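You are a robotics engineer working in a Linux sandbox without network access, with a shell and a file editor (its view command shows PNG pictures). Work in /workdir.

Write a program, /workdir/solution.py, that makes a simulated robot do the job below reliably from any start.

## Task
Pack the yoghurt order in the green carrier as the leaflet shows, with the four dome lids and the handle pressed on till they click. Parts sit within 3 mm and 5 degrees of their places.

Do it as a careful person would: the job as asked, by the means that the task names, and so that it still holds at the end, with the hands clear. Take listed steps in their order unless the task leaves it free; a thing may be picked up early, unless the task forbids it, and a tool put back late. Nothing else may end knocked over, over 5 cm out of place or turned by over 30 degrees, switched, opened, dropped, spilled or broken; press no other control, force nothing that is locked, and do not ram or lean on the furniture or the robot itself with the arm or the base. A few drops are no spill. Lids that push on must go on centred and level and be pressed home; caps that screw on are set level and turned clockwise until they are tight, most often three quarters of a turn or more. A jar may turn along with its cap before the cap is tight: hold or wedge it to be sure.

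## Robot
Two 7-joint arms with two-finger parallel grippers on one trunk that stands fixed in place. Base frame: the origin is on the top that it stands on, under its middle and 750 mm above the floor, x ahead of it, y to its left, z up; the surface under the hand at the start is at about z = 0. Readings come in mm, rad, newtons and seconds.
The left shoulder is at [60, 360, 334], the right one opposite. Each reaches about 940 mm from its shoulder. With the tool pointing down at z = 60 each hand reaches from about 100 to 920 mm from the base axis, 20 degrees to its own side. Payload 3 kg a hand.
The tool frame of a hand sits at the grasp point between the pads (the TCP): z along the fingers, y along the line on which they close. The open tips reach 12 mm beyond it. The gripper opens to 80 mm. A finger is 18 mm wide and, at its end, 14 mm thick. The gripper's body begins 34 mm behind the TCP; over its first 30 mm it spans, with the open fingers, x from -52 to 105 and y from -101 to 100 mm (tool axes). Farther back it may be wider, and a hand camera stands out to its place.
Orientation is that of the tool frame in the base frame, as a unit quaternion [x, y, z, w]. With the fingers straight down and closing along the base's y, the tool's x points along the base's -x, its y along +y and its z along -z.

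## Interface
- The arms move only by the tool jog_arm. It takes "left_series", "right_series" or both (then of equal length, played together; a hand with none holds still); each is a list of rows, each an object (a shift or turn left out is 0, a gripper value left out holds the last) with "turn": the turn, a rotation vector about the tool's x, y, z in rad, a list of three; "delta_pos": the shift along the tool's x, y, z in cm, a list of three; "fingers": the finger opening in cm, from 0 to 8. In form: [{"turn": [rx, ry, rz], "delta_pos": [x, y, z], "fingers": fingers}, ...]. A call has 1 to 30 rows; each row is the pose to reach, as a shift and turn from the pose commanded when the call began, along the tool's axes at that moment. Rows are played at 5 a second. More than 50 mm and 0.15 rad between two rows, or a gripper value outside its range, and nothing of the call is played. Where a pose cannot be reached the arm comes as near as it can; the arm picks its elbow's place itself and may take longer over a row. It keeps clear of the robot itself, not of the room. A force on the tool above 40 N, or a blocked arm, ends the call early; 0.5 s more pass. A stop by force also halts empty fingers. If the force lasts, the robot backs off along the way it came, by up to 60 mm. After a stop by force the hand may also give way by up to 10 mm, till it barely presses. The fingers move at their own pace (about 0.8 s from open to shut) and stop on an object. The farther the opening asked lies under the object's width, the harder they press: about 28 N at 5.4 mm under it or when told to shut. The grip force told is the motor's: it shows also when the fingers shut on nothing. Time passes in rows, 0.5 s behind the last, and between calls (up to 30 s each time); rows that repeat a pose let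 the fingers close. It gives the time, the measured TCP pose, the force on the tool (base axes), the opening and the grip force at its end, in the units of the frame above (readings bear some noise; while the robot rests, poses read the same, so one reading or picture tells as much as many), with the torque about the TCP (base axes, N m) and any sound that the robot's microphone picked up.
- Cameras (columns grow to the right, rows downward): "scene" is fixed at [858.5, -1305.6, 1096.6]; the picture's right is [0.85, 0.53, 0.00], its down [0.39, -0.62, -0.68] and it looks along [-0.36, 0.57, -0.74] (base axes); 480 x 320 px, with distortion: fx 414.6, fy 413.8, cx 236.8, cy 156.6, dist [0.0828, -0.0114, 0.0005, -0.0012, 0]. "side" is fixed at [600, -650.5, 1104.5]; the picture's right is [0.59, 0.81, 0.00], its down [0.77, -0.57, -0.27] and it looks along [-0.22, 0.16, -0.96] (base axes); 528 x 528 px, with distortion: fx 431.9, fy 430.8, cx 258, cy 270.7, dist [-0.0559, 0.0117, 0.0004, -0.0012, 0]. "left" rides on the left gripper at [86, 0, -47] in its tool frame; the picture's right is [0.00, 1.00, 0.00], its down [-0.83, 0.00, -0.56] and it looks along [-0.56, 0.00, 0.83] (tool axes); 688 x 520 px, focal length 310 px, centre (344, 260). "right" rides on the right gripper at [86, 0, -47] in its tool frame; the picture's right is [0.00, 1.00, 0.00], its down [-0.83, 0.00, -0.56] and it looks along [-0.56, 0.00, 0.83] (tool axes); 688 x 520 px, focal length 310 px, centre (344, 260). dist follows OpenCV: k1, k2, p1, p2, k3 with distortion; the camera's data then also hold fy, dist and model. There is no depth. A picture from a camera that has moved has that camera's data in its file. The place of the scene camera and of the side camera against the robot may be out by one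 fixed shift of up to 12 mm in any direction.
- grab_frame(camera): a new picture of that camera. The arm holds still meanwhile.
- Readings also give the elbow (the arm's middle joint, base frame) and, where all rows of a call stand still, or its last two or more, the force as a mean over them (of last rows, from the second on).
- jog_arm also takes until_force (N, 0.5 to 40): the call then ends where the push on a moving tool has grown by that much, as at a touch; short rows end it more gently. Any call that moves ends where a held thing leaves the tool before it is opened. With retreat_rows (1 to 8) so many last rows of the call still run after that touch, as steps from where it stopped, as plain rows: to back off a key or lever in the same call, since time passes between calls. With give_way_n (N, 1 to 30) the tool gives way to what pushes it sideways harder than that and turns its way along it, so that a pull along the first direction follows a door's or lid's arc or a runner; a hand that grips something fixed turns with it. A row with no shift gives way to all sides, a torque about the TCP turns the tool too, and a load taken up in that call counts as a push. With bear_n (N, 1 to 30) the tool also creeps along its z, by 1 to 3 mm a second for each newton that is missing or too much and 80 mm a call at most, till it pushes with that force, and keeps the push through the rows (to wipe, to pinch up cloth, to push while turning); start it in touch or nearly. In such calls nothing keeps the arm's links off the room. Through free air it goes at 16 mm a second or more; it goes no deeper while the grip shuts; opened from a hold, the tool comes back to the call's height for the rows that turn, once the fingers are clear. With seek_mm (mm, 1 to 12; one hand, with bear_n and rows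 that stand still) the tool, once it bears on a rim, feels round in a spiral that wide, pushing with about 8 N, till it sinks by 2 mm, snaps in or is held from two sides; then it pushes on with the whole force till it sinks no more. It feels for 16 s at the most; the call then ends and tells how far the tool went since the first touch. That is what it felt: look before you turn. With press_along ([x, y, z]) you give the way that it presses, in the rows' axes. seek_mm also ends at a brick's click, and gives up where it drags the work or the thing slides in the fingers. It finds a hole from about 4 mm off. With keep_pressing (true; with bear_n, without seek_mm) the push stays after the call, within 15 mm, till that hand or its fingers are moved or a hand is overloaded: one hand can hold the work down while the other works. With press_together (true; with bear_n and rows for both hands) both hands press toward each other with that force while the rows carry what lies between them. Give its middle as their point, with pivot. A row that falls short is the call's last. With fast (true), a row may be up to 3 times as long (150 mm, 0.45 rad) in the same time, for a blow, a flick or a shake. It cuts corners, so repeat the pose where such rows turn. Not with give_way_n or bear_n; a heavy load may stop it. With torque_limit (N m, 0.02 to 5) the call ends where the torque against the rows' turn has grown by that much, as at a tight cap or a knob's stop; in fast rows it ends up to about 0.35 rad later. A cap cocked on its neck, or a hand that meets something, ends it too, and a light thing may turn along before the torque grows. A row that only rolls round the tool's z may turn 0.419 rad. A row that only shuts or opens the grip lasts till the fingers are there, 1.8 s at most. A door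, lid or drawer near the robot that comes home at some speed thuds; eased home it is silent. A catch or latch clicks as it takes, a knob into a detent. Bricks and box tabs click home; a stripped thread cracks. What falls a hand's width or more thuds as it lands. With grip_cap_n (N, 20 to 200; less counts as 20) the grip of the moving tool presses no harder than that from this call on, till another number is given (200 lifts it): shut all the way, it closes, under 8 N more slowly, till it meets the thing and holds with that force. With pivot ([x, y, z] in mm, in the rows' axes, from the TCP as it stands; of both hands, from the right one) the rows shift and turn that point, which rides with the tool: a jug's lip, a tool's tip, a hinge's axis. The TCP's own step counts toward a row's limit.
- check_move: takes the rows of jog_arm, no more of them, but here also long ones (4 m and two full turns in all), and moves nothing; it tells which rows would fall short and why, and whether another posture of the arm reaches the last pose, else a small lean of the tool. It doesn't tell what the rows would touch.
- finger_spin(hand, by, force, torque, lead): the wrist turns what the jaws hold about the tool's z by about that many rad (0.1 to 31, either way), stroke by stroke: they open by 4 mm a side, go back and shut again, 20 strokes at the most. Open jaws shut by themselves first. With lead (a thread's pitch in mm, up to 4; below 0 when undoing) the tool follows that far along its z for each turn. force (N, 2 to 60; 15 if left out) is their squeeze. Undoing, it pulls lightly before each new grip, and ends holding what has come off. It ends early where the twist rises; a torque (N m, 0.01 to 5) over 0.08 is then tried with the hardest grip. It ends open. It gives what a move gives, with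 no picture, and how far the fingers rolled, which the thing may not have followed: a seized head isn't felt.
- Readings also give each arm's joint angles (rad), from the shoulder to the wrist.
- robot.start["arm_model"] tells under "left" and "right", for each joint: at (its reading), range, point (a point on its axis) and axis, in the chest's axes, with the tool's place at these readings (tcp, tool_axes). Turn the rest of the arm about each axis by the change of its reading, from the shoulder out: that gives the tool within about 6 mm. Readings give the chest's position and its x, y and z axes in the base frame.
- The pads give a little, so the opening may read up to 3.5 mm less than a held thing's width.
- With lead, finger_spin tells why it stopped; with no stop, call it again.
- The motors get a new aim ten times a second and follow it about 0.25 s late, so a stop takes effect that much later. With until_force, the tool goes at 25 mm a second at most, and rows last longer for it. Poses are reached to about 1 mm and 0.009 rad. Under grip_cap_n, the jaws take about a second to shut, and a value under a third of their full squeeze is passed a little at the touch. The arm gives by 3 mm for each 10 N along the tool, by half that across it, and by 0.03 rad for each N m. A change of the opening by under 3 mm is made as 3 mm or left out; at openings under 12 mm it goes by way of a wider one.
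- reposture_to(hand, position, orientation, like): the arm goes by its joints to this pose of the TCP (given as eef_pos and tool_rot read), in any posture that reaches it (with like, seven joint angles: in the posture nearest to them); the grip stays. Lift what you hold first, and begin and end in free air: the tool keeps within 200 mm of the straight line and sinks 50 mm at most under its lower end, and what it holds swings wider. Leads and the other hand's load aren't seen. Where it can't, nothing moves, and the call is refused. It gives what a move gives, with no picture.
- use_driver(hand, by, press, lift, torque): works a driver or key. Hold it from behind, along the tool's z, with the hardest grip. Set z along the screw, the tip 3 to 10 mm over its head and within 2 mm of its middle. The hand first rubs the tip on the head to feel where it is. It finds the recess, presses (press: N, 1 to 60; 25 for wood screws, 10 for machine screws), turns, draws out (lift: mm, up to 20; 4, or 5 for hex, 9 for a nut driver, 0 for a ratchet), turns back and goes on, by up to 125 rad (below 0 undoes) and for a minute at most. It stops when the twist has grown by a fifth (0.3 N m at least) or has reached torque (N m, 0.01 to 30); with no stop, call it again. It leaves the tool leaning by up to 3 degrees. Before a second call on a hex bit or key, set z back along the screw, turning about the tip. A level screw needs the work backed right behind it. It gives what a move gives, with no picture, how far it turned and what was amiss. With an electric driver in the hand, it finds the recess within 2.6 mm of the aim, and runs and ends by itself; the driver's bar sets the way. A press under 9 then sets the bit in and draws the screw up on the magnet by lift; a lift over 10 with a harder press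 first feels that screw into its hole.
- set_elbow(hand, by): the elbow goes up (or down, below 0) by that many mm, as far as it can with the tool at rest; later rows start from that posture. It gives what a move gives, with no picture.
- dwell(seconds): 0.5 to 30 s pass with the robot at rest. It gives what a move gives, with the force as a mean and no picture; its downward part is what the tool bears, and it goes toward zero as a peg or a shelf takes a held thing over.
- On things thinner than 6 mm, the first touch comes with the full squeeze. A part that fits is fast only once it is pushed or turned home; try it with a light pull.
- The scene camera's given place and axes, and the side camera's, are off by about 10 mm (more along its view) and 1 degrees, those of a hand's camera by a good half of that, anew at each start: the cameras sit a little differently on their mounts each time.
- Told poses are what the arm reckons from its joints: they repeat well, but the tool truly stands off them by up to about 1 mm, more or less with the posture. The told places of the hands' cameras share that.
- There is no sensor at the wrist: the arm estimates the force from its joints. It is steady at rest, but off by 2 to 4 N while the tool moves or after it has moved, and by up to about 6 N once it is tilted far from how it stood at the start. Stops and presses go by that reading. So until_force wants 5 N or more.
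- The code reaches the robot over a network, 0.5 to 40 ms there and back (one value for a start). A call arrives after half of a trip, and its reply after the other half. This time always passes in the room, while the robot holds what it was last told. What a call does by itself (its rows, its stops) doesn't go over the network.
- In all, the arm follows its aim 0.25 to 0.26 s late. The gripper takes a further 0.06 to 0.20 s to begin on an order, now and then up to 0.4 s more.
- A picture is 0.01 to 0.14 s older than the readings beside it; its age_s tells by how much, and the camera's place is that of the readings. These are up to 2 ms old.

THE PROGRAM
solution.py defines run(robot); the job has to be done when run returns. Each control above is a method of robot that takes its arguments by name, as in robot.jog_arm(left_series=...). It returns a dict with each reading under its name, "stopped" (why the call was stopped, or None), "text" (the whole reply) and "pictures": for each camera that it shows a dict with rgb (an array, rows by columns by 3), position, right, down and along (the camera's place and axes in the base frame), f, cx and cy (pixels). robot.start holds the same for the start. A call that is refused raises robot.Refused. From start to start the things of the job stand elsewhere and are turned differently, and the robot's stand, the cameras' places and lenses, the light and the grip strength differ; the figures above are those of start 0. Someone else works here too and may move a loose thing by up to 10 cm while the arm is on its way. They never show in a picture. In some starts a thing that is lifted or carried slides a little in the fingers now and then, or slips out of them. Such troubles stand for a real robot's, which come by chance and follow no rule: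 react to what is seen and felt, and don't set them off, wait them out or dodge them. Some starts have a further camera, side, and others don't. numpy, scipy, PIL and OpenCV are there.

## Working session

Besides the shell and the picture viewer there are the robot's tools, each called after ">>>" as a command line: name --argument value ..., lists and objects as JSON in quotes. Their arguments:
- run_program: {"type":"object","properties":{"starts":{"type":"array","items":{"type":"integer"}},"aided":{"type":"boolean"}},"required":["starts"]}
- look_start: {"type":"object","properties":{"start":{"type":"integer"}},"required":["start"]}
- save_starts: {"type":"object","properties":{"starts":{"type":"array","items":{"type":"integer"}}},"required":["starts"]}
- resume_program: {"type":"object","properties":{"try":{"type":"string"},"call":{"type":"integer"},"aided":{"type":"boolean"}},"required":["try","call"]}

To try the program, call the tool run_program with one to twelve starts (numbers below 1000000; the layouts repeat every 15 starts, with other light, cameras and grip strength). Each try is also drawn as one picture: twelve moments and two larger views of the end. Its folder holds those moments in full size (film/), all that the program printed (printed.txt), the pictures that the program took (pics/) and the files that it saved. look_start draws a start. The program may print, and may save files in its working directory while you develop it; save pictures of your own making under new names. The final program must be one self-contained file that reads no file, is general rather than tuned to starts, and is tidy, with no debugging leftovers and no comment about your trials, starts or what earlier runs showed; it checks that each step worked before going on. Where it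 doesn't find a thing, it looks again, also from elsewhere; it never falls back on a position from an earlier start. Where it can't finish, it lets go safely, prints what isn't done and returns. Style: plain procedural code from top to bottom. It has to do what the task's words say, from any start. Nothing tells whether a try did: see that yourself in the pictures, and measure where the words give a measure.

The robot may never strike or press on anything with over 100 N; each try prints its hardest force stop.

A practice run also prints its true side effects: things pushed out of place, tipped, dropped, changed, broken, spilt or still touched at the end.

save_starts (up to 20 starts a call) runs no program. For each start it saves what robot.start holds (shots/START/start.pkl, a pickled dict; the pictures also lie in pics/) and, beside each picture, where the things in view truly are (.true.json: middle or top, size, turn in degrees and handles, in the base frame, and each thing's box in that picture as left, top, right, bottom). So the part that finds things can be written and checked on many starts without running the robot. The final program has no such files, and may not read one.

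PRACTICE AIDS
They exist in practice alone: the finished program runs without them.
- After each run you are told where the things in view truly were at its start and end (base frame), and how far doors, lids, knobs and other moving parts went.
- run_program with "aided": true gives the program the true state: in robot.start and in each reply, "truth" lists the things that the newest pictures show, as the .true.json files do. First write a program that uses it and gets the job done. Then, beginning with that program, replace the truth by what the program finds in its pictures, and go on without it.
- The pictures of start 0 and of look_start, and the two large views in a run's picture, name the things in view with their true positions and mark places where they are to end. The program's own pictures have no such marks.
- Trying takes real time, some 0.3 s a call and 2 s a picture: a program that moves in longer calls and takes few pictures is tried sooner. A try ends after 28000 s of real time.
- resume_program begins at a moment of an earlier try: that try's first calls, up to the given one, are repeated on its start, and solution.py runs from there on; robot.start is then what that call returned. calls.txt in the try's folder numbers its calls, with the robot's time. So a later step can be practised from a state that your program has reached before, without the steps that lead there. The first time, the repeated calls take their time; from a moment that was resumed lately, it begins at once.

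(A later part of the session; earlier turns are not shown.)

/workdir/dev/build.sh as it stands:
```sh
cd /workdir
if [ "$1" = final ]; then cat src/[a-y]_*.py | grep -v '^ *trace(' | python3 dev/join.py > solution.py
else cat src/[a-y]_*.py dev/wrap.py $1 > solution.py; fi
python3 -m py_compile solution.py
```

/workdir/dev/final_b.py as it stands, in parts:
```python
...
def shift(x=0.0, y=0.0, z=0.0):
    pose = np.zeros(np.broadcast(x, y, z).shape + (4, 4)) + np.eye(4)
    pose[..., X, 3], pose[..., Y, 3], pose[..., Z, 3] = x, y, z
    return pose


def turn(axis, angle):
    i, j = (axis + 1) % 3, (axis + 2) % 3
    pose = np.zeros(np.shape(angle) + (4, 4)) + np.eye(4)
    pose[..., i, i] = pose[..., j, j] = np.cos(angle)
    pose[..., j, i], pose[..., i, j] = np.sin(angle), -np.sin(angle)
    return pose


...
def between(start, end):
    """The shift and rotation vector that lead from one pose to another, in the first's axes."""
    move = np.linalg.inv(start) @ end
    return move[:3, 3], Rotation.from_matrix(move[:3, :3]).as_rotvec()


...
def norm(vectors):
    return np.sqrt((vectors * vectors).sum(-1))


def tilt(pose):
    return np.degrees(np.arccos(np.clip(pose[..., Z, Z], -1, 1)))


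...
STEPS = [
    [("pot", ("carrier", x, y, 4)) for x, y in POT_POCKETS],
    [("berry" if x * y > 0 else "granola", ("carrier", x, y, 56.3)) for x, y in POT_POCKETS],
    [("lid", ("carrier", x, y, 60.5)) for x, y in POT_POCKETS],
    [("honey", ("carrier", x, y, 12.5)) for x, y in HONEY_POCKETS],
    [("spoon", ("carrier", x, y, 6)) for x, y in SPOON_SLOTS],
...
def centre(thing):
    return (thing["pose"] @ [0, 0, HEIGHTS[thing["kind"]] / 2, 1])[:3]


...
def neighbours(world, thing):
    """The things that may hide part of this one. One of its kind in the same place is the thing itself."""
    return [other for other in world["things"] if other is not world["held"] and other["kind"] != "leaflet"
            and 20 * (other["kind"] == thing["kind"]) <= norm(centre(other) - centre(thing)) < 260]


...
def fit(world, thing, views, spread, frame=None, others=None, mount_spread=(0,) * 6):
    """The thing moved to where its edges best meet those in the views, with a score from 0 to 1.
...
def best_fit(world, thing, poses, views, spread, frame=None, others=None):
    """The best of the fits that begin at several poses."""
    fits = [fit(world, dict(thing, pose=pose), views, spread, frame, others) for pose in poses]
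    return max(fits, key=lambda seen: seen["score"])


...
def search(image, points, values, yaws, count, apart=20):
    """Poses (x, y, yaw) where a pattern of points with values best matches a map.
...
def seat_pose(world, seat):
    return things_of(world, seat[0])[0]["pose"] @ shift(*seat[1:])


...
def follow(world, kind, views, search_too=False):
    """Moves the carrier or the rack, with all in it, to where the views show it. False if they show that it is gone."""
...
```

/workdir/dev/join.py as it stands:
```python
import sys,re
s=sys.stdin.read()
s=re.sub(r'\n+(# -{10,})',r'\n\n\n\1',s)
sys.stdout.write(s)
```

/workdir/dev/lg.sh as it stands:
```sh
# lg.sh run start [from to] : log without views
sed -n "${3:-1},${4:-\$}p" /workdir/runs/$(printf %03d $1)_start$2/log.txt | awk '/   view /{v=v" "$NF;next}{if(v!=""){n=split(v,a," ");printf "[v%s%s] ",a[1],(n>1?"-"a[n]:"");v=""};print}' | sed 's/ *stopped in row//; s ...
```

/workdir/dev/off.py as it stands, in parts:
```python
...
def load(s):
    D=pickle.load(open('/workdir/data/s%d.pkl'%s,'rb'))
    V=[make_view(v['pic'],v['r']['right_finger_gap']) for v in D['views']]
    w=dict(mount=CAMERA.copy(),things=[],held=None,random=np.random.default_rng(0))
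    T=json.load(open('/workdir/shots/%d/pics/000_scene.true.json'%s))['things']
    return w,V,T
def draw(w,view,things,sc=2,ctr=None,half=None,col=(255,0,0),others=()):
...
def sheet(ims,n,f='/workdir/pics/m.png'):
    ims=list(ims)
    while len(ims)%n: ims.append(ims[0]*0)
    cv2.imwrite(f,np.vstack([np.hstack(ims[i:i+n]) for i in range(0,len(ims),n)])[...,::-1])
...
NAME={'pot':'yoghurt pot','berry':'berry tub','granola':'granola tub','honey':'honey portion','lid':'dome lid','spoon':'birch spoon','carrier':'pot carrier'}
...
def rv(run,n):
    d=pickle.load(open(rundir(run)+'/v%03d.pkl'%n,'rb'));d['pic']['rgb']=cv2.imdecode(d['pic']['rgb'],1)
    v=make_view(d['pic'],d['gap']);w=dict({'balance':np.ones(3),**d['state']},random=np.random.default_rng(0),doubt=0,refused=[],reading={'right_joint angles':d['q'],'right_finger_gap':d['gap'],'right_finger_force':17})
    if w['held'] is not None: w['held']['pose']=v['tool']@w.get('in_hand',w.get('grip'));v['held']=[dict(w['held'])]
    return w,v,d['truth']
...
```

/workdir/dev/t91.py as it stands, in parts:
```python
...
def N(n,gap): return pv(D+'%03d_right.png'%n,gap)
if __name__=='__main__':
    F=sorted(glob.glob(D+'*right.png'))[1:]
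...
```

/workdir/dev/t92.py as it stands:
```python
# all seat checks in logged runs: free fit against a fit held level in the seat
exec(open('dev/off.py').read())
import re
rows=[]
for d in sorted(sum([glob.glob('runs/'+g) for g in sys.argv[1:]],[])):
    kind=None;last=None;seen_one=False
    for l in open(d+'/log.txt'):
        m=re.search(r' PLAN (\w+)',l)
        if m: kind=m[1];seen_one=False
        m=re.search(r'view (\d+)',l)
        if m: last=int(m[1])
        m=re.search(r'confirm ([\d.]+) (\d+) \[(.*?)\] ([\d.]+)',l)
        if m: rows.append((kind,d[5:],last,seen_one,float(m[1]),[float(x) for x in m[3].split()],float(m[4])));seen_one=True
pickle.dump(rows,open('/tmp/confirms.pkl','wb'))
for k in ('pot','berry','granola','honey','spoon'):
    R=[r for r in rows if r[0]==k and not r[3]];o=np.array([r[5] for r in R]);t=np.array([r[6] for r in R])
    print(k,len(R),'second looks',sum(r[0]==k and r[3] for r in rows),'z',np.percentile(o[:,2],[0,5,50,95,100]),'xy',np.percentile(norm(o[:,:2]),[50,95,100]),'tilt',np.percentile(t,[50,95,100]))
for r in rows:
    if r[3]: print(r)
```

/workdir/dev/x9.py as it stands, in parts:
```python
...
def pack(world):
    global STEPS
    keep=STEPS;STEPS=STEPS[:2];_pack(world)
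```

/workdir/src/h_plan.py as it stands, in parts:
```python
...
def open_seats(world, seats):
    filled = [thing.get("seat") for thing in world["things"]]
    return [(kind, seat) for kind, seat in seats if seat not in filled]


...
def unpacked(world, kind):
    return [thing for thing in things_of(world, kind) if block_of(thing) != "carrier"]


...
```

>>> run_program --starts '[9227,231,233,235]' --aided true

```text
start 9227: the program ran to its end; ended at 396 s after 234 calls; force stops 0; side effects: none; picture: runs/039_start9227/film.png
truly, at the start (base frame, mm): pot carrier middle [363.0, -426.0, 25.0], turned 160.0 degrees; yoghurt pot middle [145.0, -615.0, 25.0], turned -79.0 degrees; granola tub middle [343.0, -197.0, 19.0], turned 76.0 degrees; birch spoon middle [266.0, -212.0, 62.0], turned 93.0 degrees; yoghurt pot middle [241.0, -811.0, 38.0], turned -28.0 degrees; berry tub middle [504.0, -236.0, 19.0], turned 112.0 degrees; birch spoon middle [263.0, -162.0, 62.0], turned 93.0 degrees; yoghurt pot middle [356.0, -637.0, 38.0], turned 111.0 degrees; granola tub middle [517.0, -28.0, 16.0], turned 166.0 degrees; birch spoon middle [261.0, -112.0, 62.0], turned 93.0 degrees; yoghurt pot middle [363.0, -735.0, 38.0], turned 173.0 degrees; berry tub middle [355.0, -94.0, 19.0], turned -119.0 degrees; birch spoon middle [258.0, -62.0, 62.0], turned 93.0 degrees; honey portion middle [351.0, -1.0, 31.0], turned -79.0 degrees; honey portion middle [429.0, -199.0, 31.0], turned 39.0 degrees; dome lid middle [472.0, -617.0, 20.0], turned 93.0 degrees
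truly, at the end (base frame, mm): pot carrier middle [363.0, -426.0, 25.0], turned 160.0 degrees; yoghurt pot middle [421.0, -399.0, 42.0], turned 85.0 degrees; granola tub middle [391.0, -482.0, 75.0], turned 28.0 degrees; birch spoon middle [266.0, -212.0, 62.0], turned 93.0 degrees; yoghurt pot middle [306.0, -453.0, 42.0], turned -50.0 degrees; berry tub middle [304.0, -456.0, 79.0], turned 75.0 degrees; birch spoon middle [263.0, -162.0, 62.0], turned 93.0 degrees; yoghurt pot middle [390.0, -483.0, 42.0], turned 135.0 degrees; granola tub middle [336.0, -363.0, 80.0], turned 127.0 degrees; birch spoon middle [261.0, -112.0, 62.0], turned 93.0 degrees; yoghurt pot middle [337.0, -368.0, 42.0], turned -145.0 degrees; berry tub middle [418.0, -395.0, 80.0], turned 70.0 degrees; birch spoon middle [258.0, -62.0, 62.0], turned 93.0 degrees; honey portion middle [351.0, -1.0, 31.0], turned -79.0 degrees; honey portion middle [429.0, -199.0, 31.0], turned 39.0 degrees; dome lid middle [472.0, -617.0, 20.0], turned 93.0 degrees
The pot has slipped out of the fingers.
off 8.0 felt False -> True true xy 2.6 z 4.1 tilt 17
off 8.4 felt False -> True true xy 5.3 z 5.2 tilt 21
off 4.0 felt True -> True true xy 2.0 z 0.2 tilt 0
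off 7.2 felt False -> True true xy 5.1 z 5.1 tilt 21
The order is packed.
t 396 real 379 views 82 elbow -17

start 231: the program ran to its end; ended at 397 s after 253 calls; force stops 0; side effects: none; picture: runs/039_start231/film.png
truly, at the start (base frame, mm): pot carrier middle [447.0, -455.0, 25.0], turned -4.0 degrees; yoghurt pot middle [273.0, -812.0, 38.0], turned -109.0 degrees; granola tub middle [564.0, -216.0, 16.0], turned -106.0 degrees; birch spoon middle [308.0, -288.0, 62.0], turned 91.0 degrees; yoghurt pot middle [255.0, -529.0, 38.0], turned -88.0 degrees; berry tub middle [564.0, -308.0, 16.0], turned 120.0 degrees; birch spoon middle [307.0, -238.0, 62.0], turned 91.0 degrees; yoghurt pot middle [373.0, -610.0, 38.0], turned -135.0 degrees; granola tub middle [385.0, -210.0, 19.0], turned -126.0 degrees; yoghurt pot middle [377.0, -714.0, 38.0], turned -48.0 degrees; berry tub middle [552.0, -53.0, 16.0], turned -72.0 degrees; honey portion middle [374.0, -78.0, 31.0], turned -172.0 degrees; honey portion middle [467.0, -143.0, 31.0], turned 94.0 degrees; dome lid middle [487.0, -638.0, 20.0], turned 99.0 degrees; dome lid middle [473.0, -756.0, 20.0], turned 115.0 degrees; dome lid middle [476.0, -950.0, 17.0], turned 49.0 degrees
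truly, at the end (base frame, mm): pot carrier middle [447.0, -455.0, 25.0], turned -4.0 degrees; yoghurt pot middle [496.0, -413.0, 42.0], turned -64.0 degrees; granola tub middle [403.0, -411.0, 79.0], turned -135.0 degrees; birch spoon middle [308.0, -288.0, 62.0], turned 91.0 degrees; yoghurt pot middle [490.0, -503.0, 42.0], turned -65.0 degrees; berry tub middle [398.0, -495.0, 79.0], turned 79.0 degrees; birch spoon middle [307.0, -238.0, 62.0], turned 91.0 degrees; yoghurt pot middle [399.0, -498.0, 42.0], turned -172.0 degrees; granola tub middle [489.0, -499.0, 80.0], turned -150.0 degrees; birch spoon middle [307.0, -188.0, 62.0], turned 91.0 degrees; yoghurt pot middle [405.0, -408.0, 42.0], turned -81.0 degrees; berry tub middle [494.0, -411.0, 79.0], turned -49.0 degrees; birch spoon middle [307.0, -138.0, 62.0], turned 91.0 degrees; honey portion middle [374.0, -78.0, 31.0], turned -172.0 degrees; honey portion middle [467.0, -143.0, 31.0], turned 94.0 degrees; dome lid middle [487.0, -638.0, 20.0], turned 99.0 degrees
off 8.0 felt False -> True true xy 4.7 z 3.6 tilt 17
off 8.4 felt False -> True true xy 2.7 z 3.4 tilt 13
off 4.0 felt False -> True true xy 2.3 z 3.9 tilt 13
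off 7.2 felt False -> True true xy 3.8 z 4.7 tilt 20
The order is packed.
t 397 real 369 views 97 elbow 11

start 233: the program ran to its end; ended at 375 s after 223 calls; force stops 0; side effects: none; picture: runs/039_start233/film.png
truly, at the start (base frame, mm): pot carrier middle [308.0, -452.0, 25.0], turned 90.0 degrees; yoghurt pot middle [175.0, -676.0, 38.0], turned -43.0 degrees; granola tub middle [500.0, -165.0, 19.0], turned 173.0 degrees; birch spoon middle [258.0, -237.0, 62.0], turned 90.0 degrees; yoghurt pot middle [250.0, -880.0, 38.0], turned -115.0 degrees; berry tub middle [507.0, -395.0, 18.0], turned 138.0 degrees; birch spoon middle [257.0, -187.0, 62.0], turned 90.0 degrees; yoghurt pot middle [367.0, -625.0, 38.0], turned -179.0 degrees; granola tub middle [372.0, -272.0, 19.0], turned -114.0 degrees; birch spoon middle [257.0, -137.0, 62.0], turned 90.0 degrees; yoghurt pot middle [302.0, -790.0, 38.0], turned -7.0 degrees; berry tub middle [332.0, -54.0, 19.0], turned -142.0 degrees; birch spoon middle [257.0, -87.0, 62.0], turned 90.0 degrees; honey portion middle [467.0, -58.0, 31.0], turned 73.0 degrees; honey portion middle [483.0, -317.0, 31.0], turned -159.0 degrees; dome lid middle [443.0, -744.0, 20.0], turned 46.0 degrees
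truly, at the end (base frame, mm): pot carrier middle [310.0, -452.0, 25.0], turned 90.0 degrees; yoghurt pot middle [265.0, -498.0, 42.0], turned -2.0 degrees; granola tub middle [264.0, -495.0, 79.0], turned 129.0 degrees; birch spoon middle [258.0, -237.0, 62.0], turned 90.0 degrees; yoghurt pot middle [354.0, -407.0, 42.0], turned -72.0 degrees; berry tub middle [353.0, -495.0, 79.0], turned 104.0 degrees; birch spoon middle [257.0, -187.0, 62.0], turned 90.0 degrees; yoghurt pot middle [355.0, -498.0, 42.0], turned -154.0 degrees; granola tub middle [354.0, -406.0, 75.0], turned -169.0 degrees; birch spoon middle [257.0, -137.0, 62.0], turned 90.0 degrees; yoghurt pot middle [265.0, -408.0, 42.0], turned -12.0 degrees; berry tub middle [263.0, -412.0, 79.0], turned 166.0 degrees; birch spoon middle [257.0, -87.0, 62.0], turned 90.0 degrees; honey portion middle [467.0, -58.0, 31.0], turned 73.0 degrees; honey portion middle [483.0, -317.0, 31.0], turned -159.0 degrees; dome lid middle [443.0, -744.0, 20.0], turned 46.0 degrees
off 8.0 felt False -> True true xy 4.1 z 3.2 tilt 22
off 8.4 felt False -> True true xy 3.7 z 3.9 tilt 16
off 4.0 felt True -> True true xy 1.8 z -0.6 tilt 0
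off 7.2 felt False -> True true xy 3.4 z 3.7 tilt 17
The order is packed.
t 375 real 368 views 81 elbow -28

start 235: the program ran to its end; ended at 338 s after 205 calls; force stops 0; side effects: none; picture: runs/039_start235/film.png
truly, at the start (base frame, mm): pot carrier middle [395.0, -460.0, 25.0], turned 170.0 degrees; yoghurt pot middle [172.0, -652.0, 38.0], turned 107.0 degrees; granola tub middle [331.0, -257.0, 19.0], turned 60.0 degrees; birch spoon middle [259.0, -243.0, 62.0], turned 90.0 degrees; yoghurt pot middle [193.0, -557.0, 38.0], turned 83.0 degrees; berry tub middle [437.0, -278.0, 19.0], turned -172.0 degrees; birch spoon middle [259.0, -193.0, 62.0], turned 90.0 degrees; yoghurt pot middle [361.0, -644.0, 38.0], turned -22.0 degrees; granola tub middle [372.0, -109.0, 19.0], turned -169.0 degrees; birch spoon middle [258.0, -143.0, 62.0], turned 90.0 degrees; yoghurt pot middle [370.0, -752.0, 38.0], turned 98.0 degrees; berry tub middle [512.0, -10.0, 16.0], turned 43.0 degrees; birch spoon middle [258.0, -93.0, 62.0], turned 90.0 degrees; honey portion middle [547.0, -227.0, 17.0], turned 90.0 degrees; honey portion middle [418.0, 20.0, 17.0], turned 6.0 degrees; dome lid middle [484.0, -653.0, 20.0], turned -4.0 degrees
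truly, at the end (base frame, mm): pot carrier middle [396.0, -461.0, 25.0], turned 170.0 degrees; yoghurt pot middle [449.0, -425.0, 42.0], turned 165.0 degrees; granola tub middle [362.0, -409.0, 79.0], turned 31.0 degrees; birch spoon middle [259.0, -243.0, 62.0], turned 90.0 degrees; yoghurt pot middle [433.0, -514.0, 42.0], turned 119.0 degrees; berry tub middle [449.0, -429.0, 79.0], turned -179.0 degrees; birch spoon middle [259.0, -193.0, 62.0], turned 90.0 degrees; yoghurt pot middle [345.0, -498.0, 42.0], turned -15.0 degrees; granola tub middle [435.0, -512.0, 79.0], turned 132.0 degrees; birch spoon middle [259.0, -143.0, 62.0], turned 90.0 degrees; yoghurt pot middle [360.0, -409.0, 42.0], turned 68.0 degrees; berry tub middle [348.0, -496.0, 79.0], turned -16.0 degrees; birch spoon middle [258.0, -93.0, 62.0], turned 90.0 degrees; honey portion middle [547.0, -227.0, 17.0], turned 90.0 degrees; honey portion middle [418.0, 20.0, 17.0], turned 6.0 degrees; dome lid middle [484.0, -653.0, 20.0], turned -4.0 degrees
off 5.5 felt True -> True true xy 1.8 z 3.6 tilt 11
off 5.3 felt False -> True true xy 3.9 z 3.9 tilt 16
off 5.7 felt False -> True true xy 4.5 z 4.1 tilt 16
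off 7.2 felt False -> True true xy 2.5 z 4.0 tilt 11
The order is packed.
t 338 real 335 views 74 elbow -18
```

```bash
cd /workdir; for s in 9227 231 233 235; do echo == $s; grep -E "confirm|seated|inserted" runs/039_start$s/log.txt | tail -n +9 | sed 's/  */ /g' | cut -c1-130; done
```

```text
== 9227
 307.2 c175 inserted 7.20 [-0.6, 0.0, 3.1] 49.60
 311.5 c178 confirm 0.43 91 [-2.8 4.7 3.1] 10.62 err [ 0.1 -1.5 -1.2] tilt 17
 311.5 c178 seated 0.90 [ 0.2 -0.3 0.2]
 335.9 c193 inserted 7.34 [-0.3, -0.2, 2.0] 49.60
 340.2 c196 confirm 0.44 100 [-0.7 -5.6 2.2] 9.54 err [ 0.8 -0.9 -3.1] tilt 21
 340.2 c196 seated 0.85 [0.2 0.2 0.1]
 363.4 c211 inserted 0.92 [-2.4, -0.5, 1.3] 49.60
 367.7 c214 confirm 0.51 89 [-0.3 -1.8 0. ] 1.24 err [-0.4 0.1 -0.2] tilt 0
 389.2 c229 inserted 7.56 [-2.1, 0.0, 0.3] 49.60
 393.7 c232 confirm 0.26 81 [ 2.2 -0.5 -0.8] 2.14 err [-0.1 -3.3 -5.9] tilt 21
== 231
 303.0 c187 inserted 6.99 [0.9, -0.8, 2.0] 49.60
 307.4 c190 confirm 0.27 93 [0.2 4. 0.9] 4.39 err [ 2.2 0.8 -2.7] tilt 17
 307.4 c190 seated 1.07 [1.3 0.4 0. ]
 327.1 c205 inserted 7.31 [-0.6, 0.5, 1.4] 49.60
 331.5 c208 confirm 0.27 110 [ 3.1 -2.5 3.5] 7.00 err [-2.3 1.4 -0. ] tilt 13
 331.5 c208 seated 1.17 [1.8 0.7 0. ]
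 352.5 c223 inserted 6.31 [-0.7, -0.3, 3.0] 49.50
 356.9 c226 confirm 0.29 99 [ 1.2 -3.4 2.1] 6.47 err [-0.9 0.5 -1.9] tilt 13
 356.9 c226 seated 0.82 [-0.1 -2.3 -0. ]
 380.5 c242 inserted 7.85 [-0.1, 0.7, 1.1] 49.60
 384.9 c245 confirm 0.19 57 [ 0.9 -2.4 -1.3] 2.92 err [ 0.4 -1.3 -6. ] tilt 20
 395.0 c251 confirm 0.47 356 [-1.1 1.3 2.3] 2.81 err [ 1.1 -4.6 -2.4] tilt 20
== 233
 278.9 c155 inserted 8.11 [0.0, 0.1, 0.6] 49.90
 283.2 c158 confirm 0.51 121 [-3. 0.7 2.6] 4.14 err [ 0.2 0.4 -0.6] tilt 22
 283.2 c158 seated 0.96 [ 0.4 -0.1 -0.1]
 307.3 c173 inserted 8.00 [-2.1, -1.1, 0.4] 49.40
 311.7 c176 confirm 0.47 116 [ 2.9 -0.5 2.5] 6.56 err [-0.2 0. -1.2] tilt 16
 311.7 c176 seated 0.78 [3.1 0. 0.1]
 323.4 c185 confirm 0.47 386 [2.6 0.4 3.3] 1.82 err [ 0.3 -0.7 -0.6] tilt 16
 323.4 c185 seated 0.99 [-0.4 -1.1 0.3]
 344.3 c200 inserted -0.16 [-1.4, 0.0, -1.5] 49.70
 348.7 c203 confirm 0.51 80 [ 1.6 -0.4 -1.3] 2.63 err [ 0.3 -0.1 -0.7] tilt 0
 368.7 c218 inserted 7.07 [0.6, 0.6, -1.4] 49.90
 373.1 c221 confirm 0.35 107 [4.9 2.1 1.9] 2.75 err [-0.7 1.5 -1.8] tilt 17
 373.1 c221 seated 0.87 [ 0.7 1. -0. ]
== 235
 255.4 c146 inserted 4.49 [-2.0, -1.1, 2.0] 49.70
 260.7 c149 confirm 0.38 88 [-3.3 0.9 1.9] 7.78 err [-0.1 -0.8 -1.8] tilt 11
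 260.7 c149 seated 1.23 [ 1.8 -0.2 0.2]
 283.0 c164 inserted 7.93 [-1.3, 0.2, 2.5] 49.30
 287.4 c167 confirm 0.29 109 [-5.9 -1.6 2.7] 6.86 err [ 1.2 -0.4 -1.3] tilt 16
 287.4 c167 seated 1.33 [0.7 0.8 0.1]
 306.2 c182 inserted 7.19 [-0.5, -0.9, 0.0] 49.70
 310.6 c185 confirm 0.27 83 [-2.7 2.8 0.5] 4.69 err [ 2.2 2.1 -3.7] tilt 16
 310.6 c185 seated 1.14 [1. 0. 0.]
 330.6 c200 inserted 8.03 [-0.6, 1.0, 2.3] 49.70
 335.1 c203 confirm 0.28 72 [-3.7 -0.3 0. ] 2.66 err [ 1.1 -1.3 -4. ] tilt 11
 335.1 c203 seated 1.25 [0.7 0.5 0.1]
```

```bash
cd /workdir; export OMP_NUM_THREADS=1; python3 dev/t92.py '039_*' >/dev/null; cp /tmp/confirms.pkl /tmp/confirms_bad.pkl; python3 dev/t92.py '014_*' '023_*' '031_*' '033_*' '034_*' '035_*' | head -5; cat > dev/t96.py <<'E'
exec(open('dev/off.py').read())
def cases(f,second=False):
  for kind,run,n,sec,sc,off,t in pickle.load(open(f,'rb')):
    if kind not in('berry','granola') or sec!=second: continue
    r=str(int(run[:3]))+':'+run.split('start')[1]
    try: w,v,T=rv(r,n)
    except Exception as e: continue
    seats=[s for k,s in open_seats(w,STEPS[1]) if k==kind]
    part,seat=min(((p,s) for p in unpacked(w,kind) for s in seats),key=lambda a:norm(a[0]['pose'][:3,3]-seat_pose(w,a[1])[:3,3]))
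    tr=min([a for a in T if a['name']==NAME[kind]],key=lambda a:norm(centre(part)-a['centre'])) if T else None
    yield r,n,w,v,part,seat,tr
if __name__=='__main__':
  ims=[]
  for r,n,w,v,part,seat,tr in cases('/tmp/confirms_bad.pkl'):
    follow(w,'carrier',[v]);s=dict(part,pose=seat_pose(w,seat))
    im=draw(w,v,[s],1.25,centre(s),150,(0,255,0),neighbours(w,s));cv2.putText(im,'%s t%d'%(r,tr['tilt']),(5,20),0,.6,(255,255,0),2);ims.append(im)
  sheet(ims,4)
E
python3 dev/t96.py
python3 - <<'E'
import glob,re,numpy as np
out={}
for d in sum([glob.glob('/workdir/runs/'+g) for g in('014_*','023_*','031_*','033_*','034_*','035_*')],[]):
    for l in open(d+'/log.txt'):
        m=re.search(r' PLAN (\w+)',l)
        if m: k=m[1]
        m=re.search(r'inserted (-?[\d.]+)',l)
        if m: out.setdefault(k,[]).append(float(m[1]))
for k,a in out.items(): a=np.sort(a);print(k,len(a),np.percentile(a,[0,10,50,90]).round(1),a[-8:])
E
```

```text
pot 200 second looks 0 z [0.4 0.8 1.1 1.6 2. ] xy [0.61 1.42 2.02] tilt [0.52 1.43 2.54]
berry 78 second looks 3 z [-1.9  -0.9   0.4   1.71  2.4 ] xy [1.   2.62 3.58] tilt [1.41 4.29 5.98]
granola 79 second looks 5 z [-0.7  -0.4   0.6   1.71  3.2 ] xy [1.17 2.4  4.03] tilt [1.22 3.63 7.71]
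honey 78 second looks 0 z [-0.7 -0.6  0.2  1.5  1.9] xy [0.71 2.32 2.97] tilt [0.67 2.33 4.69]
spoon 156 second looks 1 z [-0.7  -0.03  0.9   2.    3.1 ] xy [0.84 2.44 4.81] tilt [0.92 2.23 4.27]
pot 204 [-0.4  0.3  0.9  2.3] [3.21 3.3  4.41 4.43 5.47 5.61 5.73 5.87]
berry 78 [-0.5 -0.2  0.2  1. ] [0.99 1.05 1.08 1.25 1.3  1.32 1.4  1.43]
granola 79 [-0.5 -0.2  0.2  0.8] [0.81 0.93 0.96 1.04 1.05 1.2  1.24 2.97]
lid 156 [2.3 2.8 3.2 3.6] [3.76 3.81 3.93 4.   4.06 4.21 4.24 5.32]
honey 88 [-0.6 -0.2  0.2  6.1] [11.86 18.   18.05 18.29 18.5  19.09 19.15 19.3 ]
spoon 168 [-0.6 -0.3  0.2  1.6] [12.66 12.84 13.32 13.8  22.26 22.95 23.68 24.7 ]
handle 49 [ 2.5  2.9  3.3 24.5] [24.02 24.5  24.52 24.65 25.25 25.3  25.36 25.42]Traceback (most recent call last):
  File "/workdir/dev/t92.py", line 17, in <module>
    print(k,len(R),'second looks',sum(r[0]==k and r[3] for r in rows),'z',np.percentile(o[:,2],[0,5,50,95,100]),'xy',np.percentile(norm(o[:,:2]),[50,95,100]),'tilt',np.percentile(t,[50,95,100]))
                                                                                        ~^^^^^
IndexError: too many indices for array: array is 1-dimensional, but 2 were indexed
```

View /workdir/pics/m.png

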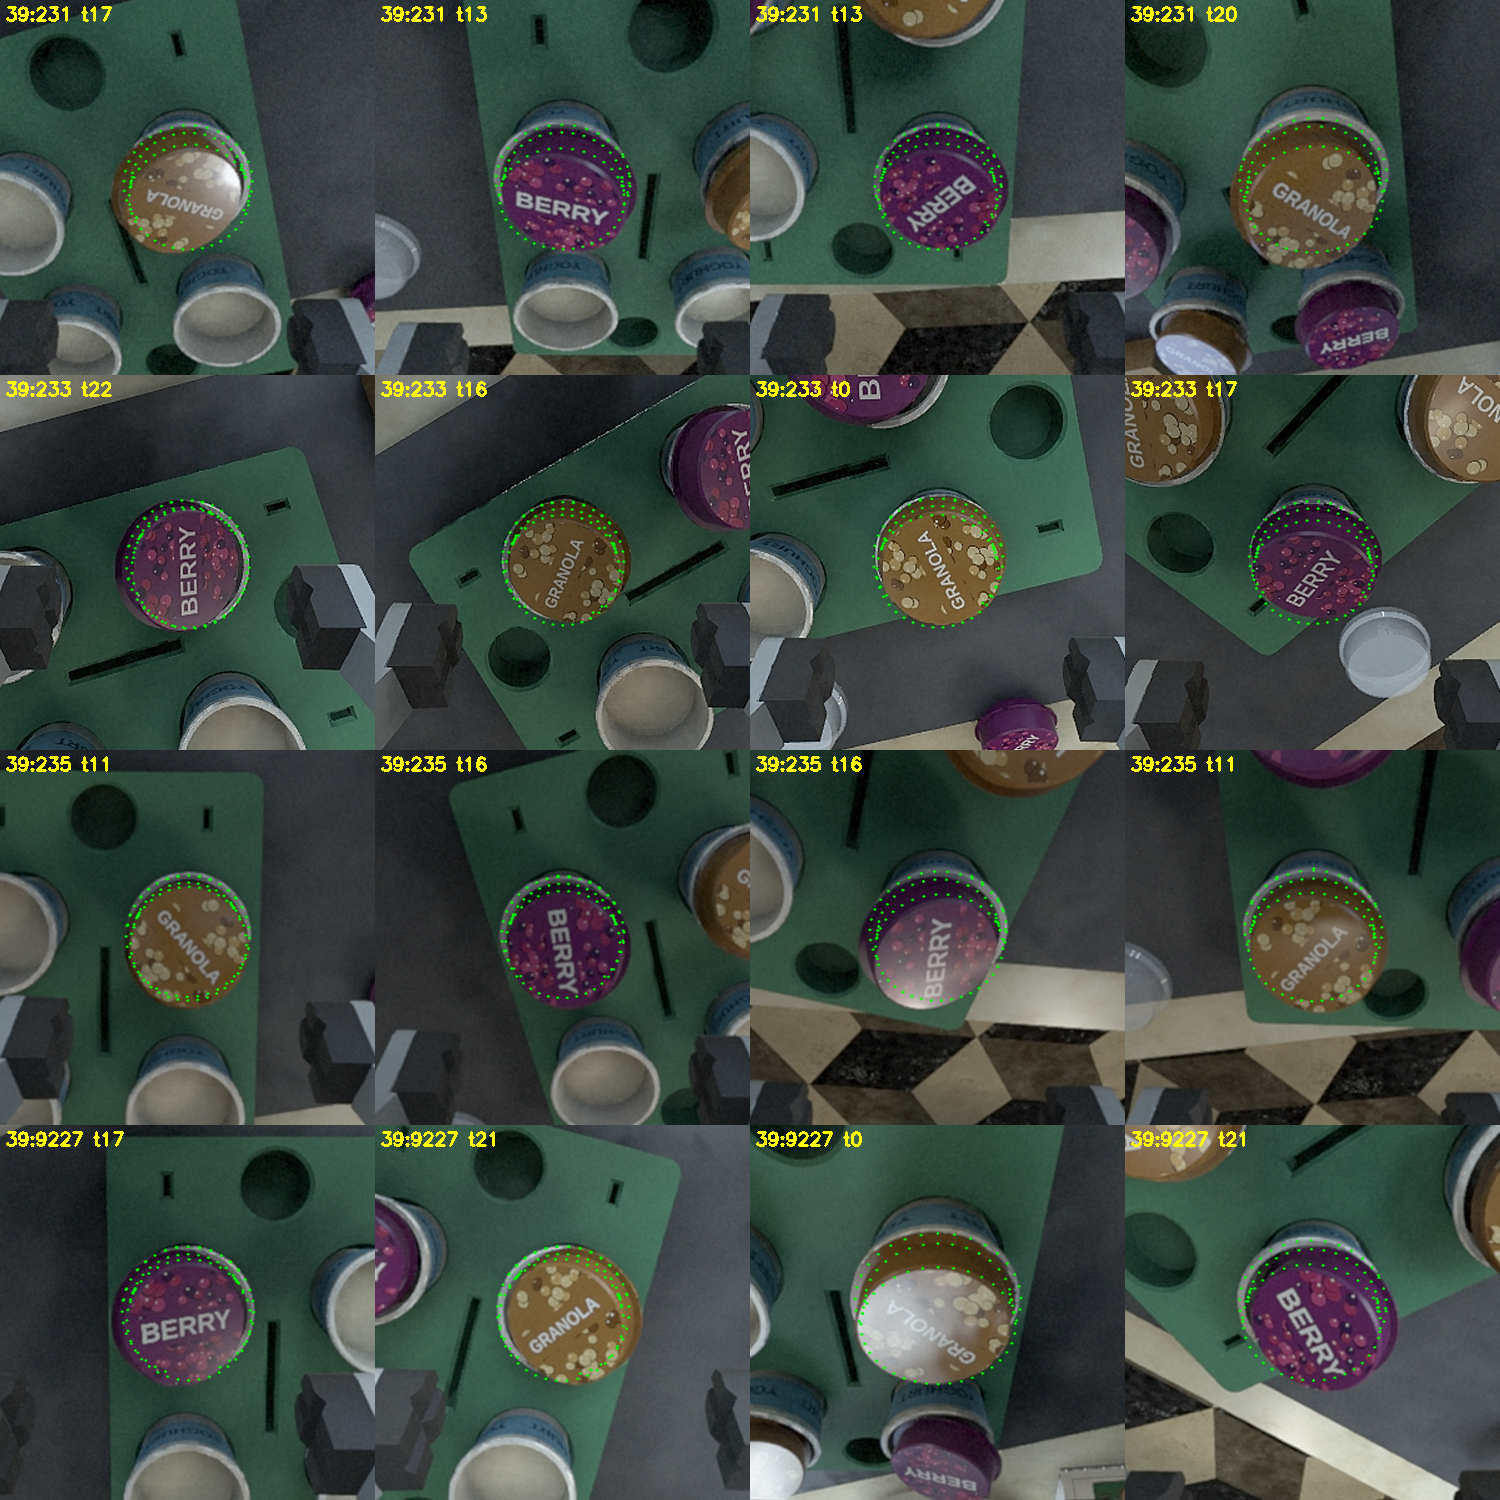

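```bash
cd /workdir; export OMP_NUM_THREADS=1; cat > dev/t97.py <<'E'
__name__='x';exec(open('dev/t96.py').read())
def both(w,V,part,seat):
    P=seat_pose(w,seat)
    lev=fit(w,dict(part,pose=P),V,[1.5,1.5,.7,.7,.7,0])
    poses=P@turn(Z,np.radians(np.arange(0,360,60)))@shift(6,0,4)@turn(Y,np.radians(-16))
    c=best_fit(w,part,poses,V,[1.5,1.5,1,2.5,2.5,0])
    return lev,c
res={}
for name,f in(('bad','/tmp/confirms_bad.pkl'),('good','/tmp/confirms.pkl')):
    out=[]
    for r,n,w,v,part,seat,tr in cases(f):
        follow(w,'carrier',[v]);lev,c=both(w,[v],part,seat)
        out.append((lev['score'],c['score'],c['score']/lev['score'],tilt(c['pose']),norm(between(seat_pose(w,seat),lev['pose'])[0][:2])))
        if name=='bad' or out[-1][2]>1.02: print(name,r,n,tr and tr['tilt'],np.array(out[-1]),tr and centre(c)-tr['centre'])
    print(np.percentile(out,[0,2,10,50,90,98,100],axis=0))
E
time python3 dev/t97.py
```

```text
bad 39:231 74 17 [ 0.29  0.41  1.41 18.34  1.31] [ 0.43 -0.21 -0.16]
bad 39:231 80 13 [ 0.33  0.35  1.07 15.71  1.94] [ 0.14 -0.25  0.24]
bad 39:231 86 13 [ 0.24  0.35  1.45 15.51  2.36] [-0.19 -0.17 -0.65]
bad 39:231 92 20 [ 0.24  0.41  1.69 18.34  1.98] [-0.49  0.47 -0.43]
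bad 39:233 58 22 [ 0.48  0.51  1.07 12.62  0.37] [ 0.86 -0.75  0.17]
bad 39:233 64 16 [ 0.36  0.51  1.41 15.28  1.48] [-0.56  0.33  0.3 ]
bad 39:233 73 0 [0.5  0.47 0.95 9.98 2.07] [-1.56  0.22  3.01]
bad 39:233 79 17 [ 0.3   0.47  1.56 15.57  1.19] [ 0.59 -0.06 -0.29]
bad 39:235 54 11 [0.48 0.49 1.03 8.05 1.8 ] [-3.87  0.62 -0.73]
bad 39:235 60 16 [ 0.39  0.5   1.29 17.74  1.08] [-0.24 -0.43 -0.07]
bad 39:235 66 16 [ 0.31  0.43  1.39 18.29  0.96] [ 1.46  0.59 -0.79]
bad 39:235 72 11 [ 0.35  0.38  1.08 15.12  0.85] [ 0.26  0.18 -0.66]
bad 39:9227 62 17 [ 0.39  0.45  1.17 13.65  0.32] [ 0.08 -1.42 -0.9 ]
bad 39:9227 68 21 [ 0.38  0.47  1.25 12.15  0.29] [-0.75 -4.34 -3.6 ]
bad 39:9227 74 0 [0.51 0.45 0.87 4.02 1.72] [ 1.77 -1.57  3.18]
bad 39:9227 80 21 [ 0.32  0.39  1.2  18.87  1.45] [ 0.89 -0.37 -2.25]
[[ 0.24  0.35  0.87  4.02  0.29]
 [ 0.24  0.35  0.9   5.23  0.3 ]
 [ 0.27  0.37  0.99  9.01  0.34]
 [ 0.36  0.45  1.22 15.4   1.38]
 [ 0.49  0.51  1.5  18.34  2.03]
 [ 0.51  0.51  1.65 18.71  2.27]
 [ 0.51  0.51  1.69 18.87  2.36]]
good 14:30 70 10 [0.38 0.43 1.12 9.47 1.94] [-0.78  0.07  0.31]
good 14:32 65 0 [ 0.44  0.54  1.23 16.84  0.34] [-2.72  0.56  3.15]
good 14:33 55 0 [ 0.46  0.52  1.12 13.67  1.1 ] [-1.9   0.42  2.88]
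good 14:42 68 0 [ 0.45  0.48  1.06 14.01  0.74] [ 0.15 -0.02  0.03]
good 23:109 75 0 [ 0.54  0.57  1.05 14.11  0.41] [0.68 0.42 0.96]
good 23:118 54 0 [ 0.48  0.57  1.19 10.88  1.4 ] [-2.1   0.57  4.91]
good 23:118 60 0 [ 0.51  0.53  1.04 13.11  0.98] [-0.44  0.64  1.15]
good 23:122 61 0 [ 0.5   0.56  1.12 17.12  0.47] [-1.95  1.63  3.54]
good 23:63 58 0 [0.49 0.54 1.09 9.27 1.08] [-0.21  0.32  2.83]
good 23:63 64 0 [ 0.46  0.47  1.03 15.75  1.26] [-2.29  0.83  3.46]
good 31:200 65 0 [ 0.49  0.53  1.1  13.53  0.65] [-1.77 -0.22  2.61]
good 31:200 71 0 [ 0.5   0.58  1.16 12.86  0.57] [-0.32  0.02  1.04]
good 31:202 62 0 [ 0.57  0.63  1.11 13.84  0.4 ] [-0.25  0.75  1.72]
good 31:203 71 0 [ 0.49  0.52  1.08 10.33  0.99] [0.71 0.14 1.44]
good 31:203 83 0 [ 0.44  0.45  1.03 12.01  1.02] [0.03 0.16 2.15]
good 31:204 80 0 [ 0.43  0.44  1.04 11.75  0.99] [0.95 0.08 1.05]
good 31:205 60 0 [ 0.43  0.44  1.03 14.07  0.42] [-0.33  0.7   2.1 ]
good 31:205 66 0 [ 0.47  0.48  1.03 14.65  0.47] [-0.34  2.    2.69]
good 31:206 63 0 [ 0.46  0.55  1.2  14.41  1.29] [0.13 1.09 1.03]
good 31:207 67 0 [ 0.44  0.47  1.07 14.57  0.83] [-0.35  0.74  1.3 ]
good 31:208 60 0 [ 0.46  0.49  1.06 13.42  1.54] [-0.52 -0.18  1.38]
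good 31:209 58 0 [ 0.5   0.52  1.02 15.3   1.24] [0.72 0.64 3.55]
good 31:211 60 0 [ 0.52  0.56  1.09 14.    0.71] [0.29 0.19 1.06]
good 35:227 77 0 [ 0.55  0.57  1.03 14.54  0.3 ] [-1.05  0.91  2.57]
good 35:228 97 0 [ 0.55  0.56  1.02 13.81  1.16] [0.19 2.4  2.2 ]
good 35:229 102 0 [ 0.53  0.58  1.09 13.65  1.04] [-0.42  0.98  2.26]
[[ 0.29  0.18  0.4   4.96  0.16]
 [ 0.38  0.22  0.46  5.57  0.28]
 [ 0.42  0.27  0.57  9.1   0.46]
 [ 0.49  0.4   0.84 13.19  0.95]
 [ 0.54  0.53  1.05 16.32  1.59]
 [ 0.58  0.58  1.16 17.56  2.28]
 [ 0.63  0.63  1.23 18.2   2.43]]
real	0m49.811s
user	0m49.476s
sys	0m0.196s
```

```bash
cd /workdir; W=140 sh dev/lg.sh 14 30 | grep -B8 -A25 "inserted 2.97" | head -50; sed -i 's/STEPS\[:2\]/STEPS[:3]/' dev/x9.py; sh dev/build.sh dev/x9.py
```

```text
 314.9 c193 in hand err [1.4 -0.1 -1.4] tilt 2
 314.9 c193 carrier 0.78 79 [-0.5 0.4 0.1]
 314.9 c193 below 0.61 98 [0.1 -0.8 0.5] [-0.7 0.2]
[v69] 317.2 c195 held 0.36 0.39 55 [-0.7 0.1 0.4] [-0.2 -0.2 -0. ] 49.70 17.30 err [1.9 0.3 -1.6] tilt 2 
 317.2 c195 in hand err [1.9 0.3 -1.6] tilt 2
 317.2 c195 carrier 0.75 66 [0.2 0. -0. ]
 317.2 c195 below 0.53 87 [-0.1 0. 0.1] [-0.5 -0.5]
 320.0 c197 ! None None [-0.9 -0.7 -3. ] [-0.3 0.1 -0.1 2.8 -0. 0.3 -0.1]
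 320.0 c197 inserted 2.97 [-0.9, -1.6, 8.3] 49.80
 322.1 c198 ! None None [-1.1 -0.8 -3.1] [-0.3 0.1 -0.1 2.8 -0. 0.3 -0.1]
 323.9 c199 ! None None [0.8 0.5 3. ] [-0.3 -0.1 -0.1 2.8 -0. 0.4 -0.1]
[v70] 323.9 c200 carrier 0.78 82 [0.3 -0.1 0.2]
 323.9 c200 confirm 0.41 102 [-4. -0.5 3.2] 2.15 err [-1.5 0.3 -0.7] tilt 10
[v71-73] 332.0 c206 carrier 0.78 605 [-0.3 0.4 -0.1]
 332.0 c206 confirm 0.57 380 [0.4 -0.5 3.7] 1.96 err [2.2 0.4 -0.3] tilt 10
[v74-76] 339.0 c212 carrier 0.75 607 [0.2 -0. 0. ]
 339.0 c212 PLAN granola (45, -45) [407.7 -497.7 75.4] 2.92 cost 2.66 lean 10.00 w 50 drop 0 True
[v77] 347.7 c215 see 0.34 104 [-2.4 0. 1.8] 3.54 err [0.3 0.3 -1.8] tilt 10
[v78] 349.4 c217 see 0.35 95 [0.1 0.1 -2. ] 0.75 err [0.4 0.4 -3.9] tilt 10
 353.1 c219 gripped 52.80 19.70
 354.8 c220 lifted 52.80 19.60
[v79] 354.8 c221 held 0.10 0.24 61 [-2.6 0.1 -1. ] [-0. 4. -0.] 52.80 19.60 err [1.8 -1.9 -3.2] tilt 10 
 354.8 c221 in hand err [-0.8 -1.1 -3.8] tilt 10
 354.8 c221 bring ((0.4), 0, array([-0.3, -0. , -0.1, 2.7, -0. , 0.6, -0.1]))
[v80] 356.5 c223 held 0.09 0.26 58 [-2.6 -0. -2.2] [-0. 5.8 -0. ] 52.80 19.70 err [2. -1.4 -2.5] tilt 11 
 356.5 c223 in hand err [-0.8 -0.6 -4.1] tilt 11
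 356.5 c223 carrier 0.75 79 [-0.4 -0.4 0.2]
 356.5 c223 below 0.58 85 [0.6 1.3 0.1] [-0.7 -0.5]
[v81] 358.1 c225 held 0.09 0.28 58 [-2.7 0.1 -1.7] [-0.1 6.8 -0. ] 52.80 19.20 err [2. -1.7 -3.4] tilt 11 
 358.1 c225 in hand err [-0.9 -1. -4.6] tilt 11
 358.1 c225 carrier 0.72 61 [0.4 -0.1 -0.2]
 358.1 c225 below 0.53 79 [-0.2 -0. 0.1] [-0. 0.8]
 360.9 c227 inserted 0.54 [-0.2, -0.4, 3.2] 52.80
[v82] 363.9 c230 carrier 0.76 91 [-0.1 0.2 0.1]
```

>>> run_program --starts '[233,235]' --aided true

```text
start 233: the program ran to its end; ended at 561 s after 323 calls; force stops 0; side effects: none; picture: runs/040_start233/film.png
truly, at the start (base frame, mm): pot carrier middle [308.0, -452.0, 25.0], turned 90.0 degrees; yoghurt pot middle [175.0, -676.0, 38.0], turned -43.0 degrees; granola tub middle [500.0, -165.0, 19.0], turned 173.0 degrees; birch spoon middle [258.0, -237.0, 62.0], turned 90.0 degrees; yoghurt pot middle [250.0, -880.0, 38.0], turned -115.0 degrees; berry tub middle [507.0, -395.0, 18.0], turned 138.0 degrees; birch spoon middle [257.0, -187.0, 62.0], turned 90.0 degrees; yoghurt pot middle [367.0, -625.0, 38.0], turned -179.0 degrees; granola tub middle [372.0, -272.0, 19.0], turned -114.0 degrees; birch spoon middle [257.0, -137.0, 62.0], turned 90.0 degrees; yoghurt pot middle [302.0, -790.0, 38.0], turned -7.0 degrees; berry tub middle [332.0, -54.0, 19.0], turned -142.0 degrees; birch spoon middle [257.0, -87.0, 62.0], turned 90.0 degrees; honey portion middle [467.0, -58.0, 31.0], turned 73.0 degrees; honey portion middle [483.0, -317.0, 31.0], turned -159.0 degrees; dome lid middle [443.0, -744.0, 20.0], turned 46.0 degrees
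truly, at the end (base frame, mm): pot carrier middle [310.0, -455.0, 25.0], turned 90.0 degrees; yoghurt pot middle [356.0, -500.0, 42.0], turned -6.0 degrees; granola tub middle [265.0, -501.0, 75.0], turned 144.0 degrees; birch spoon middle [258.0, -237.0, 62.0], turned 90.0 degrees; yoghurt pot middle [355.0, -410.0, 42.0], turned -70.0 degrees; berry tub middle [356.0, -500.0, 75.0], turned 149.0 degrees; birch spoon middle [257.0, -187.0, 62.0], turned 90.0 degrees; yoghurt pot middle [265.0, -500.0, 42.0], turned -150.0 degrees; granola tub middle [355.0, -411.0, 75.0], turned -154.0 degrees; birch spoon middle [257.0, -137.0, 62.0], turned 90.0 degrees; yoghurt pot middle [265.0, -410.0, 42.0], turned -20.0 degrees; berry tub middle [265.0, -409.0, 75.0], turned 161.0 degrees; birch spoon middle [257.0, -87.0, 62.0], turned 90.0 degrees; honey portion middle [467.0, -58.0, 31.0], turned 73.0 degrees; honey portion middle [483.0, -317.0, 31.0], turned -159.0 degrees; dome lid middle [265.0, -500.0, 80.0], turned 55.0 degrees
off 5.1 felt False -> True true xy 3.4 z 3.9 tilt 17
off 7.3 felt False -> True true xy 3.5 z 4.0 tilt 17
off 5.7 felt False -> True true xy 4.5 z 3.8 tilt 15
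off 4.9 felt True -> True true xy 0.5 z -0.2 tilt 0
The order is packed.
t 561 real 502 views 110 elbow -28

start 235: the program ran to its end; ended at 545 s after 325 calls; force stops 0; side effects: none; picture: runs/040_start235/film.png
truly, at the start (base frame, mm): pot carrier middle [395.0, -460.0, 25.0], turned 170.0 degrees; yoghurt pot middle [172.0, -652.0, 38.0], turned 107.0 degrees; granola tub middle [331.0, -257.0, 19.0], turned 60.0 degrees; birch spoon middle [259.0, -243.0, 62.0], turned 90.0 degrees; yoghurt pot middle [193.0, -557.0, 38.0], turned 83.0 degrees; berry tub middle [437.0, -278.0, 19.0], turned -172.0 degrees; birch spoon middle [259.0, -193.0, 62.0], turned 90.0 degrees; yoghurt pot middle [361.0, -644.0, 38.0], turned -22.0 degrees; granola tub middle [372.0, -109.0, 19.0], turned -169.0 degrees; birch spoon middle [258.0, -143.0, 62.0], turned 90.0 degrees; yoghurt pot middle [370.0, -752.0, 38.0], turned 98.0 degrees; berry tub middle [512.0, -10.0, 16.0], turned 43.0 degrees; birch spoon middle [258.0, -93.0, 62.0], turned 90.0 degrees; honey portion middle [547.0, -227.0, 17.0], turned 90.0 degrees; honey portion middle [418.0, 20.0, 17.0], turned 6.0 degrees; dome lid middle [484.0, -653.0, 20.0], turned -4.0 degrees
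truly, at the end (base frame, mm): pot carrier middle [396.0, -461.0, 25.0], turned 170.0 degrees; yoghurt pot middle [448.0, -426.0, 42.0], turned 159.0 degrees; granola tub middle [432.0, -513.0, 75.0], turned 7.0 degrees; birch spoon middle [259.0, -243.0, 62.0], turned 90.0 degrees; yoghurt pot middle [432.0, -513.0, 42.0], turned 122.0 degrees; berry tub middle [448.0, -426.0, 75.0], turned -177.0 degrees; birch spoon middle [259.0, -193.0, 62.0], turned 90.0 degrees; yoghurt pot middle [343.0, -497.0, 42.0], turned -3.0 degrees; granola tub middle [360.0, -410.0, 75.0], turned 140.0 degrees; birch spoon middle [259.0, -143.0, 62.0], turned 90.0 degrees; yoghurt pot middle [360.0, -409.0, 42.0], turned 86.0 degrees; berry tub middle [343.0, -497.0, 75.0], turned -3.0 degrees; birch spoon middle [258.0, -93.0, 62.0], turned 90.0 degrees; honey portion middle [547.0, -227.0, 17.0], turned 90.0 degrees; honey portion middle [418.0, 20.0, 17.0], turned 6.0 degrees; dome lid middle [448.0, -426.0, 80.0], turned 36.0 degrees
off 8.4 felt False -> True true xy 5.3 z 4.0 tilt 23
off 9.0 felt False -> True true xy 3.9 z 4.8 tilt 20
off 4.8 felt False -> True true xy 3.8 z 4.3 tilt 16
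off 6.0 felt False -> True true xy 4.8 z 5.2 tilt 20
The order is packed.
t 545 real 493 views 106 elbow -18
```

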